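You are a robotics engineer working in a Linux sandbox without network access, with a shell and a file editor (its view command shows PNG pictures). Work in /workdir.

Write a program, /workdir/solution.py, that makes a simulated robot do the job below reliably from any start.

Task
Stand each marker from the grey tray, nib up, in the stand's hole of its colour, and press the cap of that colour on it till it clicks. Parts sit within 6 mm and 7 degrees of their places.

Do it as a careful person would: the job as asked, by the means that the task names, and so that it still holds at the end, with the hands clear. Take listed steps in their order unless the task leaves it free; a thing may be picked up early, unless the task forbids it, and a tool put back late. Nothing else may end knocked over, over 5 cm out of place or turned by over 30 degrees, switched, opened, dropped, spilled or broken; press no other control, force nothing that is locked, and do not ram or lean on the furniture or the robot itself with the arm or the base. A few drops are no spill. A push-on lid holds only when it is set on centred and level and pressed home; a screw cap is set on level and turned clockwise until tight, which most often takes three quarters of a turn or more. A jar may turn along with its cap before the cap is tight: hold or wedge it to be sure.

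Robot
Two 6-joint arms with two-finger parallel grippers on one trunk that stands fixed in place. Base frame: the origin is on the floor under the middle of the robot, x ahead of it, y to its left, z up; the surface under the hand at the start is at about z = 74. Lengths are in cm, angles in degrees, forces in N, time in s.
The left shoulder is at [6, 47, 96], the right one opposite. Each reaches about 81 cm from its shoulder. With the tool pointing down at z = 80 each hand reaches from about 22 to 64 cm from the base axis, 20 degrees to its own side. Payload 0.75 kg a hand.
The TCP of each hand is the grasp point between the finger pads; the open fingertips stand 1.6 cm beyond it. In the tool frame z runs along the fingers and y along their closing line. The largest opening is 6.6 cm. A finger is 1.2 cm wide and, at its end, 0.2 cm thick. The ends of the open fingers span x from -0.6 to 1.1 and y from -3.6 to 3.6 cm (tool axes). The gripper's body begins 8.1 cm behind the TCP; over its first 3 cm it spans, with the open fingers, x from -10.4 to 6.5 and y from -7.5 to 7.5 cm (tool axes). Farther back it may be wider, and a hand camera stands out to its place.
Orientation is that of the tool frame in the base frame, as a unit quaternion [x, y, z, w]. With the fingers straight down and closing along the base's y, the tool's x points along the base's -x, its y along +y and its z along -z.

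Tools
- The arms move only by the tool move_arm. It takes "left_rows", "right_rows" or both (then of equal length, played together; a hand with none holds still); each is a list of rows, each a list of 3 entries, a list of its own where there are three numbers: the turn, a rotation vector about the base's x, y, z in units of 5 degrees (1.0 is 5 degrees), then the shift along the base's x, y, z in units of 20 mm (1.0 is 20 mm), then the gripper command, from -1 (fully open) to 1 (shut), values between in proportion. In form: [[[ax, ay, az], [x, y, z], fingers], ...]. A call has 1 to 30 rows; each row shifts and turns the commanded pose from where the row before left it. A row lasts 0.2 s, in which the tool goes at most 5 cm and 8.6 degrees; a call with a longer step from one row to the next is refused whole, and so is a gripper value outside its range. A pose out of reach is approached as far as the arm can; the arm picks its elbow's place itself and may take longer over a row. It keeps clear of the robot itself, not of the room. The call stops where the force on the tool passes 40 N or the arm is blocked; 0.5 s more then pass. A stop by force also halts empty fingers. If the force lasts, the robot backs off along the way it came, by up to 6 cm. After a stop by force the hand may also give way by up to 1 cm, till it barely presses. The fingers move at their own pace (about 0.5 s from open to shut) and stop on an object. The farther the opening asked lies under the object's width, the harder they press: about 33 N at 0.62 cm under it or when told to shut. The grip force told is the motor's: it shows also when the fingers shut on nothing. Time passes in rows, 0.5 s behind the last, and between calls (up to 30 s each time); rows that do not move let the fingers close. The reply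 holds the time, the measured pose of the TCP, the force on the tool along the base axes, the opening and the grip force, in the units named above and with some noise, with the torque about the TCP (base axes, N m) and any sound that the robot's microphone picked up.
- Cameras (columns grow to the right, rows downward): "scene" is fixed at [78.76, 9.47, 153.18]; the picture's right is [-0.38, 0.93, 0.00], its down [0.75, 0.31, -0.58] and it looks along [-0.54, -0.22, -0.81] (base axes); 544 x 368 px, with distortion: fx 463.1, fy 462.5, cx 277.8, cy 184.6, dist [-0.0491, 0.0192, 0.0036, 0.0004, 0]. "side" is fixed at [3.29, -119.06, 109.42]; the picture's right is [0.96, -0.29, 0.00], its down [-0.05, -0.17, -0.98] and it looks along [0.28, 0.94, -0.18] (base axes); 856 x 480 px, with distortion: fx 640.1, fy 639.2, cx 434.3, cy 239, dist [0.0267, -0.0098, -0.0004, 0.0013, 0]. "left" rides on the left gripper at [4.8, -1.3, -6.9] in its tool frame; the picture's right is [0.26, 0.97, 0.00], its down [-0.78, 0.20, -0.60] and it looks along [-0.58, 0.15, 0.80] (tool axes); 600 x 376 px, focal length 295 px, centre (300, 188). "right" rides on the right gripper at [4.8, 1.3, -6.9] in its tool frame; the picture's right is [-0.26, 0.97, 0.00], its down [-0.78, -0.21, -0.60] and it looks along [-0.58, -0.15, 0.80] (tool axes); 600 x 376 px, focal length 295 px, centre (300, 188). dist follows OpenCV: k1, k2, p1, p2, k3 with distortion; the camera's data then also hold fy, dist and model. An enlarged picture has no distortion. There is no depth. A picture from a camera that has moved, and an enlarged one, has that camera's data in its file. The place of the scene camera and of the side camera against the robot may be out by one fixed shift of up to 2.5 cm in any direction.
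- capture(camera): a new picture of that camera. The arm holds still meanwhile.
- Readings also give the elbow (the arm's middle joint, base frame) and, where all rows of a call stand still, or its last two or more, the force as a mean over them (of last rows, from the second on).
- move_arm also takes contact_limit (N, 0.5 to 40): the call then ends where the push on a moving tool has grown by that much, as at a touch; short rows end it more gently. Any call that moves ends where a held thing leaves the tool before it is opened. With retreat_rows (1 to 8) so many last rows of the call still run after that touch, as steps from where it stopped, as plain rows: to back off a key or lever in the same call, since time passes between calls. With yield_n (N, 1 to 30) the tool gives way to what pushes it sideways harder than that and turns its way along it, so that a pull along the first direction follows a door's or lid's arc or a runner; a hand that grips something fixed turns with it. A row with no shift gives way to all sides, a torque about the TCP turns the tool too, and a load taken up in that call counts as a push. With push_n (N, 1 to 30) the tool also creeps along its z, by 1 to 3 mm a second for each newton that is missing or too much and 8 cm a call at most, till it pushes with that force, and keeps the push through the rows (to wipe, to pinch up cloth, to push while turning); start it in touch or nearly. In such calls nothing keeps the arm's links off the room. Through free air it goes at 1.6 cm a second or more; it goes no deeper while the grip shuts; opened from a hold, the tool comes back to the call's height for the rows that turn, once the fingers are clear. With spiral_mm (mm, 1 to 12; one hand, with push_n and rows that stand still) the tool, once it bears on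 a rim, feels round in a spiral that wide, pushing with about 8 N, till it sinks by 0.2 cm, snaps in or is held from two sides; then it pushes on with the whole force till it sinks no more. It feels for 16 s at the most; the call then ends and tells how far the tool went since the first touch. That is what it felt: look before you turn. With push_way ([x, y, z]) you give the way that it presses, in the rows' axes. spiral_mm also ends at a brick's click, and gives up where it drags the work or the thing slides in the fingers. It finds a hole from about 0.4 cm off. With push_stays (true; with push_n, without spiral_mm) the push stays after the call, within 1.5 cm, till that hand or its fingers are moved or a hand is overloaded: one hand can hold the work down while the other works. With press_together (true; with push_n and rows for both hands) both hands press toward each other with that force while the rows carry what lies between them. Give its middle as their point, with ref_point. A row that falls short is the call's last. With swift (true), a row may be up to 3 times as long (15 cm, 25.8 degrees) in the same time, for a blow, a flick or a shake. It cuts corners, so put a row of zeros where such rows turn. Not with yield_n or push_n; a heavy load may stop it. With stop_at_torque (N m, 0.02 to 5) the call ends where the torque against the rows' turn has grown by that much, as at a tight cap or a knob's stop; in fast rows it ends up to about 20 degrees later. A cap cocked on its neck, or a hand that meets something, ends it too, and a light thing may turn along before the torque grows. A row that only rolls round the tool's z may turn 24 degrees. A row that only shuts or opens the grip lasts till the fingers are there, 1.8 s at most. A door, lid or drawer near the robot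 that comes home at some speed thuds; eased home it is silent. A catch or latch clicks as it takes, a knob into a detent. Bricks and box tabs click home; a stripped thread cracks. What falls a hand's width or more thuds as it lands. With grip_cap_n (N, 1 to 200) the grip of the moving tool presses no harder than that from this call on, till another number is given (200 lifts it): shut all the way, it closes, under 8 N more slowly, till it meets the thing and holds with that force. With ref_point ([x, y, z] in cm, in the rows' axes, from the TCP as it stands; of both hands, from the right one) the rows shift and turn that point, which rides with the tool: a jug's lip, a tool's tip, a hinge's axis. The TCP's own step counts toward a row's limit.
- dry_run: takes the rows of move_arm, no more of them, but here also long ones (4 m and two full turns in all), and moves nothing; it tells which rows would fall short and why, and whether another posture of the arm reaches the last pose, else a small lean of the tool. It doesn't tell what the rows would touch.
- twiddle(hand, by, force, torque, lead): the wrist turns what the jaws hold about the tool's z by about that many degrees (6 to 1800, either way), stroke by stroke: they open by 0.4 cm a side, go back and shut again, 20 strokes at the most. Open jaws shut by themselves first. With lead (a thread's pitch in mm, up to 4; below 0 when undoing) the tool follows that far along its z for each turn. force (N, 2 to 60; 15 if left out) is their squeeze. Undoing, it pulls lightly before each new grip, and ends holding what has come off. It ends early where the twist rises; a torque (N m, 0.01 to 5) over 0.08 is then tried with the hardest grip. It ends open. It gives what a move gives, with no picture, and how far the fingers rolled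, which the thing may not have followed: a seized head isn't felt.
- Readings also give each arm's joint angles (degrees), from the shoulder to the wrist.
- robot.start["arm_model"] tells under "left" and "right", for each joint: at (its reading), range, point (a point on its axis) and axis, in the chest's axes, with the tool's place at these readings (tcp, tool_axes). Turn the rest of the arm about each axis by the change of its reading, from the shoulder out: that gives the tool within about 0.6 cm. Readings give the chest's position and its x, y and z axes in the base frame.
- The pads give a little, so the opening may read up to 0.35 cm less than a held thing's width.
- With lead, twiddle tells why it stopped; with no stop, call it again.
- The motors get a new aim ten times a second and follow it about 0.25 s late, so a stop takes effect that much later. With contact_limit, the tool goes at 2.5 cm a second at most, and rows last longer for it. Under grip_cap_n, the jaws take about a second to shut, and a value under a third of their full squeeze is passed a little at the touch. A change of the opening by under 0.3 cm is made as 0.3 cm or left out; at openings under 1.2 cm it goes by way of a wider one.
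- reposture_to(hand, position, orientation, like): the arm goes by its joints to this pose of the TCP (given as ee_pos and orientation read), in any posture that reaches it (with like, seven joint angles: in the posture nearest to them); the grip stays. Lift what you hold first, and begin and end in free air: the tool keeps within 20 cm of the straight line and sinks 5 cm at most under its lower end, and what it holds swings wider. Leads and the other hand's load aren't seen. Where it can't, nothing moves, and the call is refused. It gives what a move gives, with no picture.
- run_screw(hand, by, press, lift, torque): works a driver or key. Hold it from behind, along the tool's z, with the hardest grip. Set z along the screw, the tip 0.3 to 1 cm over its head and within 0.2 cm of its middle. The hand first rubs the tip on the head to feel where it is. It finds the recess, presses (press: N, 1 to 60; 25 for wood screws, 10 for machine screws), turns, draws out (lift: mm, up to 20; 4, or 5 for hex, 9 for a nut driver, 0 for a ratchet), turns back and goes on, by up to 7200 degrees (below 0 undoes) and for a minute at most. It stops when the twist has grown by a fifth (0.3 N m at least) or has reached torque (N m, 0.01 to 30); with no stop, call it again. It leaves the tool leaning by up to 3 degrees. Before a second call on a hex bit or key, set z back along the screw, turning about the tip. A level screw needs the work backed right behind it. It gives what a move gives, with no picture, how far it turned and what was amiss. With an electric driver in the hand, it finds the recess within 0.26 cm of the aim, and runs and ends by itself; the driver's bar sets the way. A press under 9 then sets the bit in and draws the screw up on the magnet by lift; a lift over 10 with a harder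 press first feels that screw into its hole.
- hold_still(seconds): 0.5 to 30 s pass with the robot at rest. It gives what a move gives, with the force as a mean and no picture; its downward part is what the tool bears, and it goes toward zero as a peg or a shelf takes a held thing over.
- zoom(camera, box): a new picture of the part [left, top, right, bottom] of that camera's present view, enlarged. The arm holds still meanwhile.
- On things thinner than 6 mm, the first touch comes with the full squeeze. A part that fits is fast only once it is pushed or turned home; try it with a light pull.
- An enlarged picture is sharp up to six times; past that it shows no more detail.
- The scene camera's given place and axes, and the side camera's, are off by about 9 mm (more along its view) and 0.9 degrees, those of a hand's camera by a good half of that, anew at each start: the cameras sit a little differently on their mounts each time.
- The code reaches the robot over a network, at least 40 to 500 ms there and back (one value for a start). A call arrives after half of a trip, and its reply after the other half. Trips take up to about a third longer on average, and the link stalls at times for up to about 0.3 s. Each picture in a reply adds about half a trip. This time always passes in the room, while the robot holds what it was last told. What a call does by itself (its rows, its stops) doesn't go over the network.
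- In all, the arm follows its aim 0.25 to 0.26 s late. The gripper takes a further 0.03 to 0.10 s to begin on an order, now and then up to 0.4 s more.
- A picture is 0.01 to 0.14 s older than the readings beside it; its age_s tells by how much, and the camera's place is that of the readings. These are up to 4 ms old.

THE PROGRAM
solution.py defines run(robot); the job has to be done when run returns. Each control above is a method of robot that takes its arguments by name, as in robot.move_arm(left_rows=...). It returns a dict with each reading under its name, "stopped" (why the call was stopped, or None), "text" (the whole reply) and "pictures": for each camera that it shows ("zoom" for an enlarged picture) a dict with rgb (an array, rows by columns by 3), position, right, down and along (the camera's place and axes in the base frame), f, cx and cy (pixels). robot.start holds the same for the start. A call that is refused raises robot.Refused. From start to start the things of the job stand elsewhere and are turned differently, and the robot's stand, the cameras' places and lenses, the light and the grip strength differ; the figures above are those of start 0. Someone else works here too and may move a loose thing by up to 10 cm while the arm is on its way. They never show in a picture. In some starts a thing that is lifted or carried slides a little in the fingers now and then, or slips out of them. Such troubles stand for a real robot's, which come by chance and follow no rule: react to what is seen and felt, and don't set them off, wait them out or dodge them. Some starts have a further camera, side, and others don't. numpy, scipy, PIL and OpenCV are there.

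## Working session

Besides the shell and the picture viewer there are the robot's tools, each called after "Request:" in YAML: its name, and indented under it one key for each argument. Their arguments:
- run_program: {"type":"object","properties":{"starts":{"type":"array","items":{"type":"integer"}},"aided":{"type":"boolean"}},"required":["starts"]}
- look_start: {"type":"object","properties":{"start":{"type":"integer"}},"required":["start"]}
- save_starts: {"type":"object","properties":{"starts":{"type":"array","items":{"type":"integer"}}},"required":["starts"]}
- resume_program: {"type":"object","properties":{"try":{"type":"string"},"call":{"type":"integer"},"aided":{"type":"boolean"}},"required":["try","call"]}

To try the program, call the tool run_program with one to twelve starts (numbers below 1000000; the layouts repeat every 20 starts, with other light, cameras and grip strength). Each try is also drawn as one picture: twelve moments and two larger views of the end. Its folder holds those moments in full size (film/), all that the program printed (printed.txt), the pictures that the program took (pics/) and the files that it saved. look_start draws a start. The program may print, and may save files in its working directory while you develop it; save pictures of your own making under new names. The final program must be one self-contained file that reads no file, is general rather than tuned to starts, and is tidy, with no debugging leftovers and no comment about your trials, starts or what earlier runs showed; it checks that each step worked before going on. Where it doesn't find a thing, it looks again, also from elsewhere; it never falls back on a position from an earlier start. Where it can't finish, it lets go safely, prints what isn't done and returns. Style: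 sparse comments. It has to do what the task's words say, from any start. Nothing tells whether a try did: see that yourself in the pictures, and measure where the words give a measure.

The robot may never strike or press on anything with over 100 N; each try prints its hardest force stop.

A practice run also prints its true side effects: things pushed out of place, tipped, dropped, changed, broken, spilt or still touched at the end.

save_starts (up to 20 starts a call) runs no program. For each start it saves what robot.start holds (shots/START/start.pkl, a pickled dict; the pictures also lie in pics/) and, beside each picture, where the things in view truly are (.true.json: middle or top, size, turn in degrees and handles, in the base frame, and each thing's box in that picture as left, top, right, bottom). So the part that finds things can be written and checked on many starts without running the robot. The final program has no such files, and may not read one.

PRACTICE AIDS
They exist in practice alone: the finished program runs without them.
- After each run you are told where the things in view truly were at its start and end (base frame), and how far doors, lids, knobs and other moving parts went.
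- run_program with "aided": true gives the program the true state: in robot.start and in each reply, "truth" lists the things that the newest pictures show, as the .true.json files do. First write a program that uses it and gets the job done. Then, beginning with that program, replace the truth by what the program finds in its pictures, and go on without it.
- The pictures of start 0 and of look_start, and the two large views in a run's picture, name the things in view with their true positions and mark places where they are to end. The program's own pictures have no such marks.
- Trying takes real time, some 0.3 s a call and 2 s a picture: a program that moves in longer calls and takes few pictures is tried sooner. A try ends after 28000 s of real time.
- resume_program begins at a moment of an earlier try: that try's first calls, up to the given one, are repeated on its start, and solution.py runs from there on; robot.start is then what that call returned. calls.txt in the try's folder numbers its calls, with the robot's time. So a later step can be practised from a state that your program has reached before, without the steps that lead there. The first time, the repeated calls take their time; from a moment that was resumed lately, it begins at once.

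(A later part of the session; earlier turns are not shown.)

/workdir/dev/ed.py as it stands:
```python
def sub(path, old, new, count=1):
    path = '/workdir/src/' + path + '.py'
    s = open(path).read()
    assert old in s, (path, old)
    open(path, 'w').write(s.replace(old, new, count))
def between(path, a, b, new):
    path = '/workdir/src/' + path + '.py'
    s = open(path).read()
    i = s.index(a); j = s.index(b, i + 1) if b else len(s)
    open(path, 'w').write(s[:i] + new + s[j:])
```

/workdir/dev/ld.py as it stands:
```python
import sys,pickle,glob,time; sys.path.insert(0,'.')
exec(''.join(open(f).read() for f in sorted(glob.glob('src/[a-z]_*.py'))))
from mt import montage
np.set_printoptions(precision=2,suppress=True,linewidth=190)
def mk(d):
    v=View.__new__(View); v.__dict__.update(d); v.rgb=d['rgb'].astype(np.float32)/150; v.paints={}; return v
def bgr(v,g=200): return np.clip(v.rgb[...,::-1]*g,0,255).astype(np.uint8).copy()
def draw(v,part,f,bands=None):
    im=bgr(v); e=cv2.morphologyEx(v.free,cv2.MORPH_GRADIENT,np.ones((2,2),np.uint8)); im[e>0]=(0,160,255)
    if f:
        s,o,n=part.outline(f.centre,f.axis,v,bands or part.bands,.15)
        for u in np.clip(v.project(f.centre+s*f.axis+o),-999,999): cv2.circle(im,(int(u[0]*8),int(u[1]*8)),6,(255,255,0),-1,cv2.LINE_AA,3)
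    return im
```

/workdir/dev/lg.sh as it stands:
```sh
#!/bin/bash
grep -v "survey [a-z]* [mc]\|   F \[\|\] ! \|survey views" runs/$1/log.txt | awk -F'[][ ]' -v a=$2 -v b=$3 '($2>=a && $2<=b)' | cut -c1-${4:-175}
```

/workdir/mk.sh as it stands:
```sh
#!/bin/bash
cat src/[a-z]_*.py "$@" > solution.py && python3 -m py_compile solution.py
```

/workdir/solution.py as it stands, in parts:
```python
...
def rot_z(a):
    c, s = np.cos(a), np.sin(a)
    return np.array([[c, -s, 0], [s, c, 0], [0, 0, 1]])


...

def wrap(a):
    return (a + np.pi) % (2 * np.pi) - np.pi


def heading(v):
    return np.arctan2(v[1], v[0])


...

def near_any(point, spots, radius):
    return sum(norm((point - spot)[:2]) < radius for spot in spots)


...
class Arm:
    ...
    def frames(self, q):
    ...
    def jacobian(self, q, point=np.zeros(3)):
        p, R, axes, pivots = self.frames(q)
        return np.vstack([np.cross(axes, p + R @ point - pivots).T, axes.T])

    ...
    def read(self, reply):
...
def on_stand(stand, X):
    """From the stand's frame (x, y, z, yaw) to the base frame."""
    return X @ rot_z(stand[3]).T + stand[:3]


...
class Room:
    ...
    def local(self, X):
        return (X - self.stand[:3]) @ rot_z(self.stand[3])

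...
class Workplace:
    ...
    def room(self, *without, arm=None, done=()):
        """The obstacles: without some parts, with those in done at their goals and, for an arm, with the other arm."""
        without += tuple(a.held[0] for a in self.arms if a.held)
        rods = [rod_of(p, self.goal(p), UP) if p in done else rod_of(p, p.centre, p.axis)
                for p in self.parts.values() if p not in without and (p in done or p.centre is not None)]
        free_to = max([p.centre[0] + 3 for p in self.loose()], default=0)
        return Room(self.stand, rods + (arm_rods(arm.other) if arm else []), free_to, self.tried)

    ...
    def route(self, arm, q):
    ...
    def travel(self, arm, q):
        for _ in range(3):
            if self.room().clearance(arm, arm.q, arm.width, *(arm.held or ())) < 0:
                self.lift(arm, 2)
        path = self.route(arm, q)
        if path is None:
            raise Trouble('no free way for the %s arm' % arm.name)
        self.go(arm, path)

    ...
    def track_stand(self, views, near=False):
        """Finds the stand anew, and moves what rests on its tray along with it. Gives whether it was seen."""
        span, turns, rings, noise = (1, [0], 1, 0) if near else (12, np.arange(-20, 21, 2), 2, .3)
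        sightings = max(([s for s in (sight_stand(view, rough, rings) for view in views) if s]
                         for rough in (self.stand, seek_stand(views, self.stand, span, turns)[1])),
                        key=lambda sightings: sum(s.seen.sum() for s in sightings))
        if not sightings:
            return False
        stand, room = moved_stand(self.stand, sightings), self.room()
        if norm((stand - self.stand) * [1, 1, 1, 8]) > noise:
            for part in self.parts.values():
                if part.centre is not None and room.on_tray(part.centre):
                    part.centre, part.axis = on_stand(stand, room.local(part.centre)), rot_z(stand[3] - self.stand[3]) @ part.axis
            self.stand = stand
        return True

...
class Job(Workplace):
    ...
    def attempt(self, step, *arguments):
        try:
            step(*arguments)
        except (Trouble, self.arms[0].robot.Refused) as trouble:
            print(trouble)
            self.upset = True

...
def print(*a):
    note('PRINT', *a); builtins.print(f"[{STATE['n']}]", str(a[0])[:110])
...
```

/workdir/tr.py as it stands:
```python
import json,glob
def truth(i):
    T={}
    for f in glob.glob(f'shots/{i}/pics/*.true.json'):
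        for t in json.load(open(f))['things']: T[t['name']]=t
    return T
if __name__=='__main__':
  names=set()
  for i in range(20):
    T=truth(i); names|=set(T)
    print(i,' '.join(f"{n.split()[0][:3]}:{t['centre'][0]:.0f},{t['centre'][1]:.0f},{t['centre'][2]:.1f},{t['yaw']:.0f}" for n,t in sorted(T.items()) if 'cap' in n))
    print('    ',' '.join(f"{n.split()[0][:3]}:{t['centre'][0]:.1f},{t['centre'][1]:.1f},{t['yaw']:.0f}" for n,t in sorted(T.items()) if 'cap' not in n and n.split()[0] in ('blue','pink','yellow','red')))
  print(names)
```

Request:
run_program:
  starts: [140,141,143,167,149,151,152,154,155,156,157,159]
  aided: true

```text
start 140: the program ran to its end; ended at 1559 s after 688 calls; force stops 0; side effects: none; picture: runs/027_start140/film.png
truly, at the start (base frame, cm): yellow sketch marker middle [42.2, 7.5, 75.1], turned -90.0 degrees; pink sketch marker middle [42.2, -20.5, 75.1], turned -90.0 degrees; purple sketch marker middle [42.2, 16.5, 75.1], turned -90.0 degrees; orange sketch marker middle [42.2, -29.5, 75.1], turned -90.0 degrees; black whiteboard marker middle [41.5, 12.0, 75.2], turned -90.0 degrees; blue whiteboard marker middle [41.5, -34.0, 75.2], turned -90.0 degrees; red whiteboard marker middle [41.5, 21.0, 75.2], turned -90.0 degrees; green whiteboard marker middle [41.5, -25.0, 75.2], turned -90.0 degrees; black cap middle [51.3, -25.6, 75.2], turned -107.0 degrees; blue cap middle [32.0, -10.7, 74.8], turned 111.0 degrees; red cap middle [40.5, -10.5, 75.2], turned 140.0 degrees; green cap middle [51.2, 6.9, 75.2], turned 95.0 degrees; yellow cap middle [32.6, -7.3, 74.7], turned 83.0 degrees; pink cap middle [39.8, -39.3, 74.7], turned -6.0 degrees; purple cap middle [36.6, -7.3, 75.1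], turned 140.0 degrees; orange cap middle [42.8, -6.1, 75.1], turned 124.0 degrees
truly, at the end (base frame, cm): yellow sketch marker middle [47.3, 0.8, 81.5], turned -111.0 degrees; pink sketch marker middle [47.4, -4.0, 81.5], turned -78.0 degrees; purple sketch marker middle [47.3, -8.7, 81.5], turned -119.0 degrees; orange sketch marker middle [47.2, -13.7, 81.5], turned -83.0 degrees; black whiteboard marker middle [52.0, 0.7, 82.4], turned -105.0 degrees; blue whiteboard marker middle [51.9, -4.0, 82.4], turned -77.0 degrees; red whiteboard marker middle [51.9, -8.9, 82.4], turned -124.0 degrees; green whiteboard marker middle [52.0, -13.6, 82.4], turned -86.0 degrees; black cap middle [52.0, 0.7, 87.4], turned -163.0 degrees; blue cap middle [51.9, -4.0, 87.4], turned -158.0 degrees; red cap middle [51.9, -8.9, 87.4], turned -164.0 degrees; green cap middle [52.0, -13.6, 87.4], turned -164.0 degrees; yellow cap middle [47.4, 0.7, 87.4], turned -165.0 degrees; pink cap middle [47.4, -4.0, 87.4], turned -177.0 degrees; purple cap middle [47.3, -8.8, 87.4], turned -164.0 degrees; orange cap middle [47.2, -13.6, 87.4], turned -165.0 degrees
[295] the black marker has moved
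[688] All markers stand in their holes with their caps on.

start 141: the program ran to its end; ended at 1443 s after 654 calls; force stops 0; side effects: none; picture: runs/027_start141/film.png
truly, at the start (base frame, cm): yellow sketch marker middle [47.2, 12.5, 75.1], turned -90.0 degrees; pink sketch marker middle [47.2, -15.5, 75.1], turned -90.0 degrees; purple sketch marker middle [47.2, 21.5, 75.1], turned -90.0 degrees; orange sketch marker middle [47.2, -24.5, 75.1], turned -90.0 degrees; black whiteboard marker middle [46.5, 17.0, 75.2], turned -90.0 degrees; blue whiteboard marker middle [46.5, -29.0, 75.2], turned -90.0 degrees; red whiteboard marker middle [46.5, 26.0, 75.2], turned -90.0 degrees; green whiteboard marker middle [46.5, -20.0, 75.2], turned -90.0 degrees; black cap middle [35.3, -30.5, 74.8], turned 41.0 degrees; blue cap middle [37.4, -15.3, 74.8], turned -144.0 degrees; red cap middle [46.7, -5.1, 75.2], turned 42.0 degrees; green cap middle [40.7, 9.0, 75.2], turned 178.0 degrees; yellow cap middle [55.8, -24.6, 75.1], turned 176.0 degrees; pink cap middle [42.4, -0.5, 75.1], turned 166.0 degrees; purple cap middle [36.8, -2.8, 74.7], turned 126.0 degrees; orange cap middle [46.9, 4.3, 75.1], turned -113.0 degrees
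truly, at the end (base frame, cm): yellow sketch marker middle [52.4, 5.6, 81.5], turned -105.0 degrees; pink sketch marker middle [52.3, 0.9, 81.5], turned -67.0 degrees; purple sketch marker middle [52.2, -3.9, 81.5], turned -108.0 degrees; orange sketch marker middle [52.3, -8.7, 81.5], turned -75.0 degrees; black whiteboard marker middle [57.0, 5.7, 82.4], turned -104.0 degrees; blue whiteboard marker middle [56.9, 0.9, 82.4], turned -74.0 degrees; red whiteboard marker middle [56.9, -3.8, 82.4], turned -114.0 degrees; green whiteboard marker middle [56.9, -8.8, 82.4], turned -73.0 degrees; black cap middle [57.0, 5.7, 87.4], turned -151.0 degrees; blue cap middle [56.9, 0.9, 87.4], turned -162.0 degrees; red cap middle [56.9, -3.8, 87.4], turned 158.0 degrees; green cap middle [56.9, -8.8, 87.4], turned 156.0 degrees; yellow cap middle [52.4, 5.6, 87.4], turned -154.0 degrees; pink cap middle [52.4, 0.9, 87.4], turned -164.0 degrees; purple cap middle [52.2, -3.9, 87.4], turned -162.0 degrees; orange cap middle [52.3, -8.7, 87.4], turned 118.0 degrees
[654] All markers stand in their holes with their caps on.

start 143: the program ran to its end; ended at 1504 s after 606 calls; force stops 0; side effects: none; picture: runs/027_start143/film.png
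truly, at the start (base frame, cm): yellow sketch marker middle [45.2, 7.7, 75.1], turned -102.0 degrees; pink sketch marker middle [39.4, -19.7, 75.1], turned -102.0 degrees; purple sketch marker middle [47.1, 16.5, 75.1], turned -102.0 degrees; orange sketch marker middle [37.5, -28.5, 75.1], turned -102.0 degrees; black whiteboard marker middle [45.4, 12.2, 75.2], turned -102.0 degrees; blue whiteboard marker middle [35.8, -32.8, 75.2], turned -102.0 degrees; red whiteboard marker middle [47.3, 21.0, 75.2], turned -102.0 degrees; green whiteboard marker middle [37.7, -24.0, 75.2], turned -102.0 degrees; black cap middle [35.0, -7.8, 75.2], turned -75.0 degrees; blue cap middle [38.4, 5.3, 75.2], turned -170.0 degrees; red cap middle [32.8, -1.6, 74.8], turned 157.0 degrees; green cap middle [34.3, 21.3, 74.8], turned -173.0 degrees; yellow cap middle [31.8, 5.4, 74.7], turned 42.0 degrees; pink cap middle [38.8, -1.6, 75.1], turned 89.0 degrees; purple cap middle [45.8, -24.8, 75.1], turned -30.0 degrees; orange cap middle [32.6, 12.5, 74.7], turned -71.0 degrees
truly, at the end (base frame, cm): yellow sketch marker middle [48.8, 0.0, 81.5], turned -112.0 degrees; pink sketch marker middle [47.8, -4.6, 81.5], turned -81.0 degrees; purple sketch marker middle [46.8, -9.4, 81.5], turned -121.0 degrees; orange sketch marker middle [45.7, -14.0, 81.5], turned -81.0 degrees; black whiteboard marker middle [53.4, -1.0, 82.4], turned -156.0 degrees; blue whiteboard marker middle [52.3, -5.6, 82.4], turned -84.0 degrees; red whiteboard marker middle [51.3, -10.4, 82.4], turned -122.0 degrees; green whiteboard marker middle [50.3, -15.1, 82.4], turned -83.0 degrees; black cap middle [53.4, -1.0, 87.4], turned -174.0 degrees; blue cap middle [52.3, -5.6, 87.4], turned 150.0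 degrees; red cap middle [51.3, -10.4, 87.4], turned -144.0 degrees; green cap middle [50.3, -15.1, 87.4], turned 142.0 degrees; yellow cap middle [48.8, 0.0, 87.4], turned 170.0 degrees; pink cap middle [47.9, -4.6, 87.4], turned 167.0 degrees; purple cap middle [46.9, -9.4, 87.4], turned -165.0 degrees; orange cap middle [45.7, -14.0, 87.4], turned 148.0 degrees
[606] All markers stand in their holes with their caps on.

start 167: the program ran to its end; ended at 1547 s after 700 calls; force stops 0; side effects: none; picture: runs/027_start167/film.png
truly, at the start (base frame, cm): yellow sketch marker middle [42.2, 22.5, 75.1], turned -90.0 degrees; pink sketch marker middle [42.2, -5.5, 75.1], turned -90.0 degrees; purple sketch marker middle [42.2, 31.5, 75.1], turned -90.0 degrees; orange sketch marker middle [42.2, -14.5, 75.1], turned -90.0 degrees; black whiteboard marker middle [41.5, 27.0, 75.2], turned -90.0 degrees; blue whiteboard marker middle [41.5, -19.0, 75.2], turned -90.0 degrees; red whiteboard marker middle [41.5, 36.0, 75.2], turned -90.0 degrees; green whiteboard marker middle [41.5, -10.0, 75.2], turned -90.0 degrees; black cap middle [31.9, -15.8, 74.8], turned 72.0 degrees; blue cap middle [39.9, 17.1, 75.2], turned -154.0 degrees; red cap middle [32.2, -19.9, 74.8], turned 81.0 degrees; green cap middle [49.8, 26.2, 75.2], turned -86.0 degrees; yellow cap middle [32.6, -10.1, 74.7], turned 83.0 degrees; pink cap middle [38.7, 3.0, 75.1], turned 85.0 degrees; purple cap middle [40.9, 9.8, 75.1], turned 155.0 degrees; orange cap middle [49.9, 37.8, 75.1], turned -27.0 degrees
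truly, at the end (base frame, cm): yellow sketch marker middle [47.5, 15.7, 81.5], turned -94.0 degrees; pink sketch marker middle [47.4, 10.8, 81.5], turned -68.0 degrees; purple sketch marker middle [47.6, 6.0, 81.5], turned -105.0 degrees; orange sketch marker middle [47.6, 1.3, 81.5], turned -76.0 degrees; black whiteboard marker middle [52.1, 15.6, 82.4], turned -94.0 degrees; blue whiteboard marker middle [52.1, 10.8, 82.4], turned -66.0 degrees; red whiteboard marker middle [52.1, 6.0, 82.4], turned -103.0 degrees; green whiteboard marker middle [52.2, 1.3, 82.4], turned -26.0 degrees; black cap middle [52.1, 15.6, 87.4], turned 164.0 degrees; blue cap middle [52.1, 10.8, 87.4], turned 165.0 degrees; red cap middle [52.1, 6.0, 87.4], turned -149.0 degrees; green cap middle [52.2, 1.3, 87.4], turned 165.0 degrees; yellow cap middle [47.5, 15.7, 87.4], turned -147.0 degrees; pink cap middle [47.4, 10.8, 87.4], turned 165.0 degrees; purple cap middle [47.7, 6.0, 87.4], turned -159.0 degrees; orange cap middle [47.6, 1.3, 87.4], turned 157.0 degrees
[700] All markers stand in their holes with their caps on.

start 149: the program ran to its end; ended at 1432 s after 624 calls; force stops 0; side effects: none; picture: runs/027_start149/film.png
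truly, at the start (base frame, cm): yellow sketch marker middle [37.2, 12.5, 75.1], turned -90.0 degrees; pink sketch marker middle [37.2, -15.5, 75.1], turned -90.0 degrees; purple sketch marker middle [37.2, 21.5, 75.1], turned -90.0 degrees; orange sketch marker middle [37.2, -24.5, 75.1], turned -90.0 degrees; black whiteboard marker middle [36.5, 17.0, 75.2], turned -90.0 degrees; blue whiteboard marker middle [36.5, -29.0, 75.2], turned -90.0 degrees; red whiteboard marker middle [36.5, 26.0, 75.2], turned -90.0 degrees; green whiteboard marker middle [36.5, -20.0, 75.2], turned -90.0 degrees; black cap middle [36.0, -4.0, 76.1], turned 90.0 degrees; blue cap middle [27.5, 1.3, 74.8], turned 88.0 degrees; red cap middle [31.1, -10.7, 75.2], turned 19.0 degrees; green cap middle [35.0, 4.1, 75.2], turned 95.0 degrees; yellow cap middle [46.1, 13.4, 75.1], turned -134.0 degrees; pink cap middle [45.9, 16.7, 75.1], turned -111.0 degrees; purple cap middle [37.2, -12.1, 75.1], turned 54.0 degrees; orange cap middle [30.3, 7.5, 75.1], turned -120.0 degrees
truly, at the end (base frame, cm): yellow sketch marker middle [42.2, 5.6, 81.5], turned -105.0 degrees; pink sketch marker middle [42.2, 1.0, 81.5], turned -75.0 degrees; purple sketch marker middle [42.2, -3.9, 81.5], turned -107.0 degrees; orange sketch marker middle [42.3, -8.8, 81.5], turned -74.0 degrees; black whiteboard marker middle [47.0, 5.6, 82.4], turned -105.0 degrees; blue whiteboard marker middle [46.9, 0.8, 82.4], turned -77.0 degrees; red whiteboard marker middle [47.0, -4.0, 82.4], turned -117.0 degrees; green whiteboard marker middle [46.9, -8.7, 82.4], turned -73.0 degrees; black cap middle [47.0, 5.6, 87.4], turned 90.0 degrees; blue cap middle [46.9, 0.8, 87.4], turned 165.0 degrees; red cap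 middle [47.0, -4.0, 87.4], turned 158.0 degrees; green cap middle [46.9, -8.7, 87.4], turned 155.0 degrees; yellow cap middle [42.2, 5.6, 87.4], turned 165.0 degrees; pink cap middle [42.2, 1.0, 87.4], turned 165.0 degrees; purple cap middle [42.3, -3.9, 87.4], turned -164.0 degrees; orange cap middle [42.3, -8.8, 87.4], turned 169.0 degrees
[624] All markers stand in their holes with their caps on.

start 151: the program ran to its end; ended at 1544 s after 672 calls; force stops 0; side effects: none; picture: runs/027_start151/film.png
truly, at the start (base frame, cm): yellow sketch marker middle [42.2, 7.5, 75.1], turned -90.0 degrees; pink sketch marker middle [42.2, -20.5, 75.1], turned -90.0 degrees; purple sketch marker middle [42.2, 16.5, 75.1], turned -90.0 degrees; orange sketch marker middle [42.2, -29.5, 75.1], turned -90.0 degrees; black whiteboard marker middle [41.5, 12.0, 75.2], turned -90.0 degrees; blue whiteboard marker middle [41.5, -34.0, 75.2], turned -90.0 degrees; red whiteboard marker middle [41.5, 21.0, 75.2], turned -90.0 degrees; green whiteboard marker middle [41.5, -25.0, 75.2], turned -90.0 degrees; black cap middle [41.5, -15.3, 75.2], turned -132.0 degrees; blue cap middle [32.3, -27.3, 74.8], turned -175.0 degrees; red cap middle [37.4, -2.4, 75.2], turned 158.0 degrees; green cap middle [32.3, -4.8, 74.8], turned -81.0 degrees; yellow cap middle [31.7, 1.2, 74.7], turned 52.0 degrees; pink cap middle [32.5, -20.5, 74.7], turned -82.0 degrees; purple cap middle [31.3, -14.1, 74.7], turned 77.0 degrees; orange cap middle [50.8, 18.3, 75.1], turned 75.0 degrees
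truly, at the end (base frame, cm): yellow sketch marker middle [47.4, 0.8, 81.5], turned -117.0 degrees; pink sketch marker middle [47.5, -4.0, 81.5], turned -72.0 degrees; purple sketch marker middle [47.3, -8.8, 81.5], turned -128.0 degrees; orange sketch marker middle [47.5, -13.7, 81.5], turned -90.0 degrees; black whiteboard marker middle [52.1, 0.8, 82.4], turned -114.0 degrees; blue whiteboard marker middle [52.2, -4.0, 82.4], turned -76.0 degrees; red whiteboard marker middle [52.1, -8.8, 82.4], turned -127.0 degrees; green whiteboard marker middle [52.1, -13.6, 82.4], turned -74.0 degrees; black cap middle [52.1, 0.8, 87.4], turned -164.0 degrees; blue cap middle [52.2, -4.0, 87.4], turned -147.0 degrees; red cap middle [52.1, -8.8, 87.4], turned -163.0 degrees; green cap middle [52.1, -13.6, 87.4], turned -165.0 degrees; yellow cap middle [47.4, 0.8, 87.4], turned -178.0 degrees; pink cap middle [47.6, -4.0, 87.4], turned -165.0 degrees; purple cap middle [47.4, -8.8, 87.4], turned -162.0 degrees; orange cap middle [47.5, -13.7, 87.4], turned 155.0 degrees
[672] All markers stand in their holes with their caps on.

start 152: the program ran to its end; ended at 1377 s after 628 calls; force stops 1, the hardest at 40 N; side effects: none; picture: runs/027_start152/film.png
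truly, at the start (base frame, cm): yellow sketch marker middle [42.2, 12.5, 75.1], turned -90.0 degrees; pink sketch marker middle [42.2, -15.5, 75.1], turned -90.0 degrees; purple sketch marker middle [42.2, 21.5, 75.1], turned -90.0 degrees; orange sketch marker middle [42.2, -24.5, 75.1], turned -90.0 degrees; black whiteboard marker middle [41.5, 17.0, 75.2], turned -90.0 degrees; blue whiteboard marker middle [41.5, -29.0, 75.2], turned -90.0 degrees; red whiteboard marker middle [41.5, 26.0, 75.2], turned -90.0 degrees; green whiteboard marker middle [41.5, -20.0, 75.2], turned -90.0 degrees; black cap middle [31.7, -6.6, 74.8], turned 134.0 degrees; blue cap middle [49.6, 17.3, 75.2], turned 40.0 degrees; red cap middle [41.7, 4.2, 75.2], turned 0.0 degrees; green cap middle [42.5, -10.4, 75.2], turned 53.0 degrees; yellow cap middle [33.2, -33.7, 74.7], turned -14.0 degrees; pink cap middle [40.1, 9.4, 75.1], turned 57.0 degrees; purple cap middle [31.9, 15.0, 74.7], turned 96.0 degrees; orange cap middle [42.7, -2.5, 75.1], turned 163.0 degrees
truly, at the end (base frame, cm): yellow sketch marker middle [47.3, 5.8, 81.5], turned -103.0 degrees; pink sketch marker middle [47.3, 1.0, 81.5], turned -77.0 degrees; purple sketch marker middle [47.3, -3.8, 81.5], turned -112.0 degrees; orange sketch marker middle [47.4, -8.8, 81.5], turned -73.0 degrees; black whiteboard marker middle [52.0, 5.7, 82.4], turned -106.0 degrees; blue whiteboard marker middle [52.0, 0.9, 82.4], turned -75.0 degrees; red whiteboard marker middle [52.0, -3.9, 82.4], turned -115.0 degrees; green whiteboard marker middle [52.0, -8.8, 82.4], turned -76.0 degrees; black cap middle [52.0, 5.7, 87.4], turned -140.0 degrees; blue cap middle [52.0, 0.9, 87.4], turned 164.0 degrees; red cap middle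 [52.0, -3.9, 87.4], turned 116.0 degrees; green cap middle [52.0, -8.8, 87.4], turned -169.0 degrees; yellow cap middle [47.3, 5.8, 87.4], turned -162.0 degrees; pink cap middle [47.4, 1.0, 87.4], turned 165.0 degrees; purple cap middle [47.3, -3.8, 87.4], turned 164.0 degrees; orange cap middle [47.4, -8.8, 87.4], turned -165.0 degrees
[628] All markers stand in their holes with their caps on.

start 154: the program ran to its end; ended at 1649 s after 669 calls; force stops 0; side effects: none; picture: runs/027_start154/film.png
truly, at the start (base frame, cm): yellow sketch marker middle [37.2, 12.5, 75.1], turned -90.0 degrees; pink sketch marker middle [37.2, -15.5, 75.1], turned -90.0 degrees; purple sketch marker middle [37.2, 21.5, 75.1], turned -90.0 degrees; orange sketch marker middle [37.2, -24.5, 75.1], turned -90.0 degrees; black whiteboard marker middle [36.5, 17.0, 75.2], turned -90.0 degrees; blue whiteboard marker middle [36.5, -29.0, 75.2], turned -90.0 degrees; red whiteboard marker middle [36.5, 26.0, 75.2], turned -90.0 degrees; green whiteboard marker middle [36.5, -20.0, 75.2], turned -90.0 degrees; black cap middle [34.7, -9.4, 75.2], turned -77.0 degrees; blue cap middle [30.1, -10.8, 75.2], turned 105.0 degrees; red cap middle [37.1, 9.2, 75.2], turned -97.0 degrees; green cap middle [27.5, -22.6, 74.8], turned 87.0 degrees; yellow cap middle [46.2, 14.8, 75.1], turned 25.0 degrees; pink cap middle [37.9, -12.6, 75.1], turned 68.0 degrees; purple cap middle [46.0, -15.1, 75.1], turned 11.0 degrees; orange cap middle [27.4, 5.1, 74.7], turned 81.0 degrees
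truly, at the end (base frame, cm): yellow sketch marker middle [42.3, 5.6, 81.5], turned -107.0 degrees; pink sketch marker middle [42.3, 0.8, 81.5], turned -77.0 degrees; purple sketch marker middle [42.4, -3.9, 81.5], turned -104.0 degrees; orange sketch marker middle [42.2, -8.6, 81.5], turned -76.0 degrees; black whiteboard marker middle [47.0, 5.6, 82.4], turned -108.0 degrees; blue whiteboard marker middle [47.0, 0.9, 82.4], turned -76.0 degrees; red whiteboard marker middle [47.0, -3.9, 82.4], turned -116.0 degrees; green whiteboard marker middle [47.0, -8.7, 82.4], turned -75.0 degrees; black cap middle [47.0, 5.6, 87.4], turned -167.0 degrees; blue cap middle [47.0, 0.9, 87.4], turned -162.0 degrees; red cap middle [47.0, -3.9, 87.4], turned 146.0 degrees; green cap middle [47.0, -8.7, 87.4], turned -162.0 degrees; yellow cap middle [42.3, 5.6, 87.4], turned 168.0 degrees; pink cap middle [42.3, 0.9, 87.4], turned -164.0 degrees; purple cap middle [42.5, -3.9, 87.4], turned -166.0 degrees; orange cap middle [42.3, -8.6, 87.4], turned 153.0 degrees
[669] All markers stand in their holes with their caps on.

start 155: the program ran to its end; ended at 1474 s after 653 calls; force stops 0; side effects: none; picture: runs/027_start155/film.png
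truly, at the start (base frame, cm): yellow sketch marker middle [42.2, 7.5, 75.1], turned -90.0 degrees; pink sketch marker middle [42.2, -20.5, 75.1], turned -90.0 degrees; purple sketch marker middle [42.2, 16.5, 75.1], turned -90.0 degrees; orange sketch marker middle [42.2, -29.5, 75.1], turned -90.0 degrees; black whiteboard marker middle [41.5, 12.0, 75.2], turned -90.0 degrees; blue whiteboard marker middle [41.5, -34.0, 75.2], turned -90.0 degrees; red whiteboard marker middle [41.5, 21.0, 75.2], turned -90.0 degrees; green whiteboard marker middle [41.5, -25.0, 75.2], turned -90.0 degrees; black cap middle [31.8, -16.3, 74.8], turned 94.0 degrees; blue cap middle [50.7, -25.6, 75.2], turned 20.0 degrees; red cap middle [32.2, -4.0, 74.8], turned -76.0 degrees; green cap middle [35.6, -2.4, 75.2], turned -147.0 degrees; yellow cap middle [51.0, -29.0, 75.1], turned -114.0 degrees; pink cap middle [32.0, -25.8, 74.7], turned 72.0 degrees; purple cap middle [39.1, -14.0, 75.1], turned -126.0 degrees; orange cap middle [32.0, 13.0, 74.7], turned 73.0 degrees
truly, at the end (base frame, cm): yellow sketch marker middle [47.5, 0.8, 81.5], turned -102.0 degrees; pink sketch marker middle [47.4, -4.0, 81.5], turned -72.0 degrees; purple sketch marker middle [47.3, -8.8, 81.5], turned -122.0 degrees; orange sketch marker middle [47.4, -13.5, 81.5], turned -81.0 degrees; black whiteboard marker middle [52.0, 0.7, 82.4], turned -116.0 degrees; blue whiteboard marker middle [52.1, -4.1, 82.4], turned -75.0 degrees; red whiteboard marker middle [52.0, -8.9, 82.4], turned -113.0 degrees; green whiteboard marker middle [52.0, -13.6, 82.4], turned -75.0 degrees; black cap middle [52.0, 0.7, 87.4], turned -162.0 degrees; blue cap middle [52.1, -4.1, 87.4], turned -166.0 degrees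; red cap middle [52.0, -8.9, 87.4], turned -168.0 degrees; green cap middle [52.0, -13.6, 87.4], turned 158.0 degrees; yellow cap middle [47.5, 0.8, 87.4], turned -162.0 degrees; pink cap middle [47.4, -4.0, 87.4], turned -164.0 degrees; purple cap middle [47.4, -8.8, 87.4], turned -170.0 degrees; orange cap middle [47.4, -13.5, 87.4], turned 154.0 degrees
[653] All markers stand in their holes with their caps on.

start 156: the program ran to its end; ended at 1448 s after 649 calls; force stops 0; side effects: none; picture: runs/027_start156/film.png
truly, at the start (base frame, cm): yellow sketch marker middle [37.2, 12.5, 75.1], turned -90.0 degrees; pink sketch marker middle [37.2, -15.5, 75.1], turned -90.0 degrees; purple sketch marker middle [37.2, 21.5, 75.1], turned -90.0 degrees; orange sketch marker middle [37.2, -24.5, 75.1], turned -90.0 degrees; black whiteboard marker middle [36.5, 17.0, 75.2], turned -90.0 degrees; blue whiteboard marker middle [36.5, -29.0, 75.2], turned -90.0 degrees; red whiteboard marker middle [36.5, 26.0, 75.2], turned -90.0 degrees; green whiteboard marker middle [36.5, -20.0, 75.2], turned -90.0 degrees; black cap middle [27.2, 14.6, 74.8], turned -108.0 degrees; blue cap middle [46.3, -19.6, 75.2], turned 177.0 degrees; red cap middle [34.4, -34.1, 74.8], turned 176.0 degrees; green cap middle [36.3, -1.2, 75.2], turned -23.0 degrees; yellow cap middle [26.8, -10.1, 74.7], turned -73.0 degrees; pink cap middle [32.8, -4.0, 75.1], turned 82.0 degrees; purple cap middle [31.5, 6.0, 75.9], turned 90.0 degrees; orange cap middle [37.9, 2.1, 75.1], turned -56.0 degrees
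truly, at the end (base frame, cm): yellow sketch marker middle [42.4, 5.7, 81.5], turned -103.0 degrees; pink sketch marker middle [42.3, 0.9, 81.5], turned -72.0 degrees; purple sketch marker middle [42.4, -3.9, 81.5], turned -103.0 degrees; orange sketch marker middle [42.2, -8.6, 81.5], turned -77.0 degrees; black whiteboard marker middle [47.1, 5.7, 82.4], turned -103.0 degrees; blue whiteboard marker middle [47.0, 1.0, 82.4], turned -71.0 degrees; red whiteboard marker middle [47.0, -3.8, 82.4], turned -114.0 degrees; green whiteboard marker middle [46.9, -8.6, 82.4], turned -77.0 degrees; black cap middle [47.1, 5.7, 87.4], turned -116.0 degrees; blue cap middle [47.0, 1.0, 87.4], turned -166.0 degrees; red cap middle [47.0, -3.8, 87.4], turned -167.0 degrees; green cap middle [46.9, -8.6, 87.4], turned -168.0 degrees; yellow cap middle [42.6, 5.7, 87.4], turned -172.0 degrees; pink cap middle [42.3, 0.9, 87.4], turned -166.0 degrees; purple cap middle [42.4, -4.0, 87.4], turned 180.0 degrees; orange cap middle [42.3, -8.6, 87.4], turned 106.0 degrees
[649] All markers stand in their holes with their caps on.

start 157: the program ran to its end; ended at 1620 s after 637 calls; force stops 0; side effects: none; picture: runs/027_start157/film.png
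truly, at the start (base frame, cm): yellow sketch marker middle [42.2, 17.5, 75.1], turned -90.0 degrees; pink sketch marker middle [42.2, -10.5, 75.1], turned -90.0 degrees; purple sketch marker middle [42.2, 26.5, 75.1], turned -90.0 degrees; orange sketch marker middle [42.2, -19.5, 75.1], turned -90.0 degrees; black whiteboard marker middle [41.5, 22.0, 75.2], turned -90.0 degrees; blue whiteboard marker middle [41.5, -24.0, 75.2], turned -90.0 degrees; red whiteboard marker middle [41.5, 31.0, 75.2], turned -90.0 degrees; green whiteboard marker middle [41.5, -15.0, 75.2], turned -90.0 degrees; black cap middle [33.2, -29.7, 74.8], turned 127.0 degrees; blue cap middle [32.1, 3.8, 74.8], turned 85.0 degrees; red cap middle [31.9, 13.1, 74.8], turned 67.0 degrees; green cap middle [35.9, 36.3, 74.8], turned -7.0 degrees; yellow cap middle [32.6, 20.9, 74.7], turned -87.0 degrees; pink cap middle [41.0, -4.0, 75.9], turned 90.0 degrees; purple cap middle [32.2, -1.2, 74.7], turned 172.0 degrees; orange cap middle [34.8, -7.0, 75.1], turned -86.0 degrees
truly, at the end (base frame, cm): yellow sketch marker middle [47.3, 10.7, 81.5], turned -110.0 degrees; pink sketch marker middle [47.5, 6.0, 81.5], turned -51.0 degrees; purple sketch marker middle [47.2, 1.0, 81.5], turned -106.0 degrees; orange sketch marker middle [47.3, -3.8, 81.5], turned -75.0 degrees; black whiteboard marker middle [52.0, 10.6, 82.4], turned -108.0 degrees; blue whiteboard marker middle [51.9, 5.9, 82.4], turned -68.0 degrees; red whiteboard marker middle [52.0, 1.0, 82.4], turned -110.0 degrees; green whiteboard marker middle [52.0, -3.8, 82.4], turned -78.0 degrees; black cap middle [52.0, 10.6, 87.4], turned -154.0 degrees; blue cap middle [51.9, 5.9, 87.4], turned 167.0 degrees; red cap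 middle [52.0, 1.0, 87.4], turned -174.0 degrees; green cap middle [52.0, -3.8, 87.4], turned 156.0 degrees; yellow cap middle [47.3, 10.7, 87.4], turned 130.0 degrees; pink cap middle [47.5, 6.0, 87.4], turned 24.0 degrees; purple cap middle [47.3, 1.0, 87.4], turned -144.0 degrees; orange cap middle [47.3, -3.8, 87.4], turned -162.0 degrees
[637] All markers stand in their holes with their caps on.

start 159: the program ran to its end; ended at 1422 s after 635 calls; force stops 0; side effects: none; picture: runs/027_start159/film.png
truly, at the start (base frame, cm): yellow sketch marker middle [37.2, 7.5, 75.1], turned -90.0 degrees; pink sketch marker middle [37.2, -20.5, 75.1], turned -90.0 degrees; purple sketch marker middle [37.2, 16.5, 75.1], turned -90.0 degrees; orange sketch marker middle [37.2, -29.5, 75.1], turned -90.0 degrees; black whiteboard marker middle [36.5, 12.0, 75.2], turned -90.0 degrees; blue whiteboard marker middle [36.5, -34.0, 75.2], turned -90.0 degrees; red whiteboard marker middle [36.5, 21.0, 75.2], turned -90.0 degrees; green whiteboard marker middle [36.5, -25.0, 75.2], turned -90.0 degrees; black cap middle [36.8, -2.8, 75.2], turned -66.0 degrees; blue cap middle [30.1, 4.3, 75.2], turned -100.0 degrees; red cap middle [31.5, -38.4, 74.8], turned 180.0 degrees; green cap middle [26.8, 13.0, 74.8], turned 89.0 degrees; yellow cap middle [33.6, -12.4, 75.1], turned -151.0 degrees; pink cap middle [27.1, -7.8, 74.7], turned 71.0 degrees; purple cap middle [30.6, -17.1, 75.1], turned -74.0 degrees; orange cap middle [46.1, 13.9, 75.1], turned 102.0 degrees
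truly, at the end (base frame, cm): yellow sketch marker middle [42.3, 0.6, 81.5], turned -104.0 degrees; pink sketch marker middle [42.3, -4.3, 81.5], turned -79.0 degrees; purple sketch marker middle [42.3, -9.0, 81.5], turned -130.0 degrees; orange sketch marker middle [42.3, -13.6, 81.5], turned -92.0 degrees; black whiteboard marker middle [47.0, 0.6, 82.4], turned -106.0 degrees; blue whiteboard marker middle [47.0, -4.2, 82.4], turned -75.0 degrees; red whiteboard marker middle [46.9, -9.0, 82.4], turned -126.0 degrees; green whiteboard marker middle [47.0, -13.8, 82.4], turned -87.0 degrees; black cap middle [47.0, 0.6, 87.4], turned -163.0 degrees; blue cap middle [47.0, -4.2, 87.4], turned 166.0 degrees; red cap middle [46.9, -9.0, 87.4], turned -164.0 degrees; green cap middle [47.0, -13.8, 87.4], turned 174.0 degrees; yellow cap middle [42.3, 0.6, 87.4], turned -163.0 degrees; pink cap middle [42.4, -4.2, 87.4], turned -166.0 degrees; purple cap middle [42.3, -9.0, 87.4], turned -149.0 degrees; orange cap middle [42.3, -13.6, 87.4], turned 155.0 degrees
[635] All markers stand in their holes with their caps on.
```

```bash
cd /workdir && grep -n -i "force\|stopped\|blocked" runs/027_start152/log.txt runs/027_start152/calls.txt | cut -c1-260; n=$(grep -i "force" runs/027_start152/log.txt | head -1 | sed 's/^\[\([0-9]*\).*/\1/'); awk -F'[][ ]' -v a=$((n-16)) -v b=$((n+8)) '($2>=a && $2<=b)' runs/027_start152/log.txt | cut -c1-190; echo; dev/lg.sh 027_start140 288 345 180; grep -h presence runs/027*/log.txt | awk '{print $NF, $4,$5}' | sort -n | head -8; grep -c "stand.*unseen" runs/027*/log.txt | tr '\n' ' '
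```

```text
runs/027_start152/log.txt:208:[401 901s] move_arm left stopped in row 1 (left hand): the force on the tool passed its limit at 40 N (the readings are from after the stop); the commanded pose is now the measured one  F [-0.3  1.4 -2.7] w 1.42
[387 872s] standing purple marker q 0.83 c [47.47 -3.66 81.56] yaw 4 tilt 0.5 | err [0.07 0.14 0.06] tyaw -113.0 ttilt 0 off [0.01 0.13 0.02]
[389 883s] move_arm left   F [  6.9 -11.2  -7.3] w 2.44
[392 889s] near purple cap q 0.86 c [31.88 15.17 74.61] yaw 99 tilt 90.3 | err [-0.02  0.17 -0.09] tyaw 96.0 ttilt 91 cert 0.28 m 0.27
[392 889s] > take purple cap left cost 0.6 gap 0.33 open 2.26 c [ 0.4  -0.37  1.03] tilt 10 q [ -48.   29.  115.  -12.   28. -137.]
[396 894s] presence purple cap 0.83
[399 899s] move_arm left   F [-5.4  7.6 12.2] w 2.28
[400 901s] move_arm left   F [-6.1  8.  12.7] w 2.28
[401 901s] move_arm left stopped in row 1 (left hand): the force on the tool passed its limit at 40 N (the readings are from after the stop); the commanded pose is now the measured one  F [-
[401 901s] < take 1.42
[403 908s] move_arm left   F [-6.1 10.3  1.5] w 1.3
[406 918s] stand  [ 0.    0.02  0.   -0.  ]
[408 918s] standing purple marker q 0.75 c [47.49 -3.62 81.55] yaw 23 tilt 0.5 | err [0.09 0.18 0.05] tyaw -113.0 ttilt 0 off [0.02 0.15 0.01]
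[408 918s] held purple cap q 0.63 c [47.29 -3.56 91.16] yaw -141 tilt 0.5 | err [0.29 0.24 0.16] tyaw 163.0 ttilt 1 slid [ 0.2   0.06 -0.25] [-0.03 -0.01  0.19]

[291 716s] near black marker q 0.98 c [41.44 12.05 75.38] yaw -0 tilt 90.1 | err [-0.06  0.05  0.18] tyaw -90.0 ttilt 90 cert 0.81 m 0.70
[291 716s] > take black marker left cost 0.1 gap 0.56 open 2.68 c [1.12 0.   1.09] tilt 10 q [-41.  51.  68.  -7.  69. -38.]
[294 720s] presence black marker 0.07
[295 723s] PRINT the black marker has moved
[295 723s] > survey 
[332 804s] near black marker q 1.02 c [44.45 12.11 75.37] yaw -0 tilt 90.1 | err [-0.05  0.01  0.17] tyaw -90.0 ttilt 90 cert 0.96 m 0.87
[332 804s] > take black marker left cost 0.5 gap 0.56 open 2.68 c [2.3 0.  1.3] tilt 10 q [-38.  58.  54.  -6.  77. -36.]
[336 810s] presence black marker 0.80
[341 818s] < take 1.5
0.07 black marker
0.42 purple marker
0.50 yellow marker
0.54 purple marker
0.57 pink marker
0.58 purple marker
0.60 pink marker
0.60 yellow marker
runs/027_start140/log.txt:0 runs/027_start141/log.txt:0 runs/027_start143/log.txt:0 runs/027_start149/log.txt:0 runs/027_start151/log.txt:0 runs/027_start152/log.txt:0 runs/027_start154/log.txt:0 runs/027_start155/log.txt:0 runs/027_start156/log.txt:0 runs/027_start157/log.txt:0 runs/027_start159/log.txt:0 runs/027_start167/log.txt:0 
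```

```bash
cd /workdir && python3 - <<'E'
exec(open('dev/ed.py').read())
sub('f_work',"        path = self.route(arm, q)\n        if path is None:","        path = None if q is None else self.route(arm, q)\n        if path is None:")
sub('g_job',"except (Trouble, self.arms[0].robot.Refused) as trouble:","except (Trouble, ValueError, self.arms[0].robot.Refused) as trouble:")
E
awk 'length>128{print FILENAME": "FNR": "length}' src/*.py
./mk.sh; python3 - <<'E'
import ast,re,collections
s=open('solution.py').read(); t=ast.parse(s)
names=collections.Counter(re.findall(r'[A-Za-z_]\w*',s))
for n in ast.walk(t):
    if isinstance(n,(ast.FunctionDef,ast.ClassDef)) and names[n.name]<2: print('unused def',n.name)
    if isinstance(n,ast.Name) and isinstance(n.ctx,ast.Store) and names[n.id]<2: print('unused name',n.id)
    if isinstance(n,ast.Attribute) and isinstance(n.ctx,ast.Store) and len(re.findall(r'\.'+n.attr+r'\b',s))<2: print('unused attr',n.attr)
    if isinstance(n,ast.FunctionDef):
        used=collections.Counter(x.id for x in ast.walk(n) if isinstance(x,ast.Name) and isinstance(x.ctx,ast.Load))
        for x in ast.walk(n):
            if isinstance(x,ast.Name) and isinstance(x.ctx,ast.Store) and not used[x.id] and x.id!='_': print('unused local',n.name,x.id)
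        for a in n.args.args:
            if not used[a.arg] and a.arg!='self': print('unused arg',n.name,a.arg)
E
grep -n "\.tool\b\|self.width\|\.in_tool" src/b_see.py; grep -n "#" solution.py | cut -c1-150 | grep -v -- "-----"
```

```text
src/f_work.py: 167: 130
unused def wrap
unused local load p
unused attr tool
60:        self.arm, self.reading, self.width = arm, arm.reading, arm.width
63:        self.in_tool = R.T @ axes, R.T @ (place - p)
80:        self.tool = p, R = self.arm.pose(self.reading + offset)
81:        self.R = R @ self.in_tool[0] @ turn(mount[:3])
82:        self.t = p + R @ (self.in_tool[1] + mount[3:])
91:# Sections of a finger: z, least and greatest x, and its inner and outer face counted from the opening.
290:# hue, its spread, least saturation
437:# The stand's frame lies on the tray's floor, under the middle of the holes.
442:# A view, the pixels of the holes' middles in it and which of the rings were well seen.
536:# Length, radius and coloured bands of the sketch and the whiteboard kind. A band is a list of
537:# (place along the axis, radius); the axis points up when the part is in its place.
670:# Boxes: the stand's two tiers and the tray; then, square to the robot, the table and the things at its back.
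679:# A part's middle and axis in the tool frame, its width between the fingers, the opening with which they
680:# pass round it, and the hand's turns about the part's axis at which they clear what the part rests on.
1002:# Views for the calibration: azimuth from the shoulder's bearing, pitch, roll, distance.
1319:            # Squeezed hard from end to end, a cap's mouth can jam on the fingertip.
```

```bash
cd /workdir && python3 - <<'E'
exec(open('dev/ed.py').read())
between('a_kin','def wrap(a):','def heading(','')
sub('a_kin',"""        p, R, axes, pivots = self.frames(q)
        elbow, wrist""","""        _, R, axes, pivots = self.frames(q)
        elbow, wrist""")
sub('b_see',"self.arm, self.reading, self.width = arm, arm.reading, arm.width","self.arm, self.reading = arm, arm.reading")
sub('b_see',"self.tool = p, R = self.arm.pose","p, R = self.arm.pose")
sub('f_work',"""                    part.centre, part.axis = on_stand(stand, room.local(part.centre)), rot_z(stand[3] - self.stand[3]) @ part.axis
""","""                    part.centre = on_stand(stand, room.local(part.centre))
                    part.axis = rot_z(stand[3] - self.stand[3]) @ part.axis
""")
sub('a_kin',"def near_any(point, spots, radius):","def count_near(point, spots, radius):")
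import glob
for f in glob.glob('src/*.py'):
    s=open(f).read(); open(f,'w').write(s.replace('near_any','count_near'))
E
echo "def wrap(a): return (a+np.pi)%(2*np.pi)-np.pi" >> dev/ld.py
grep -n "view\.width\|v\.width" src/*.py; python3 dev/sim.py 3; rm -rf dev/src_028; cp -r src dev/src_028; ./mk.sh; wc -l solution.py; tail -8 solution.py; grep -n "open(\|pickle\|truth" solution.py
```

```text
3 [49.5 -7.6] 34s (noview red marker) red r0.1/10 blu l0.1/20 gre l0.4/20 bla r1.5/0!0.18 pur r0.1/10 pin l0.1/20 ora l0.1/20 yelM l1.3/10 yel l0.1/20
1595 solution.py


def run(robot):
    job = Job(robot)
    job.attempt(job.work)
    job.finish()
    missing = [part.name for part in job.parts.values() if not part.placed]
    print('Not done: ' + ', '.join(missing) if missing else 'All markers stand in their holes with their caps on.')
```

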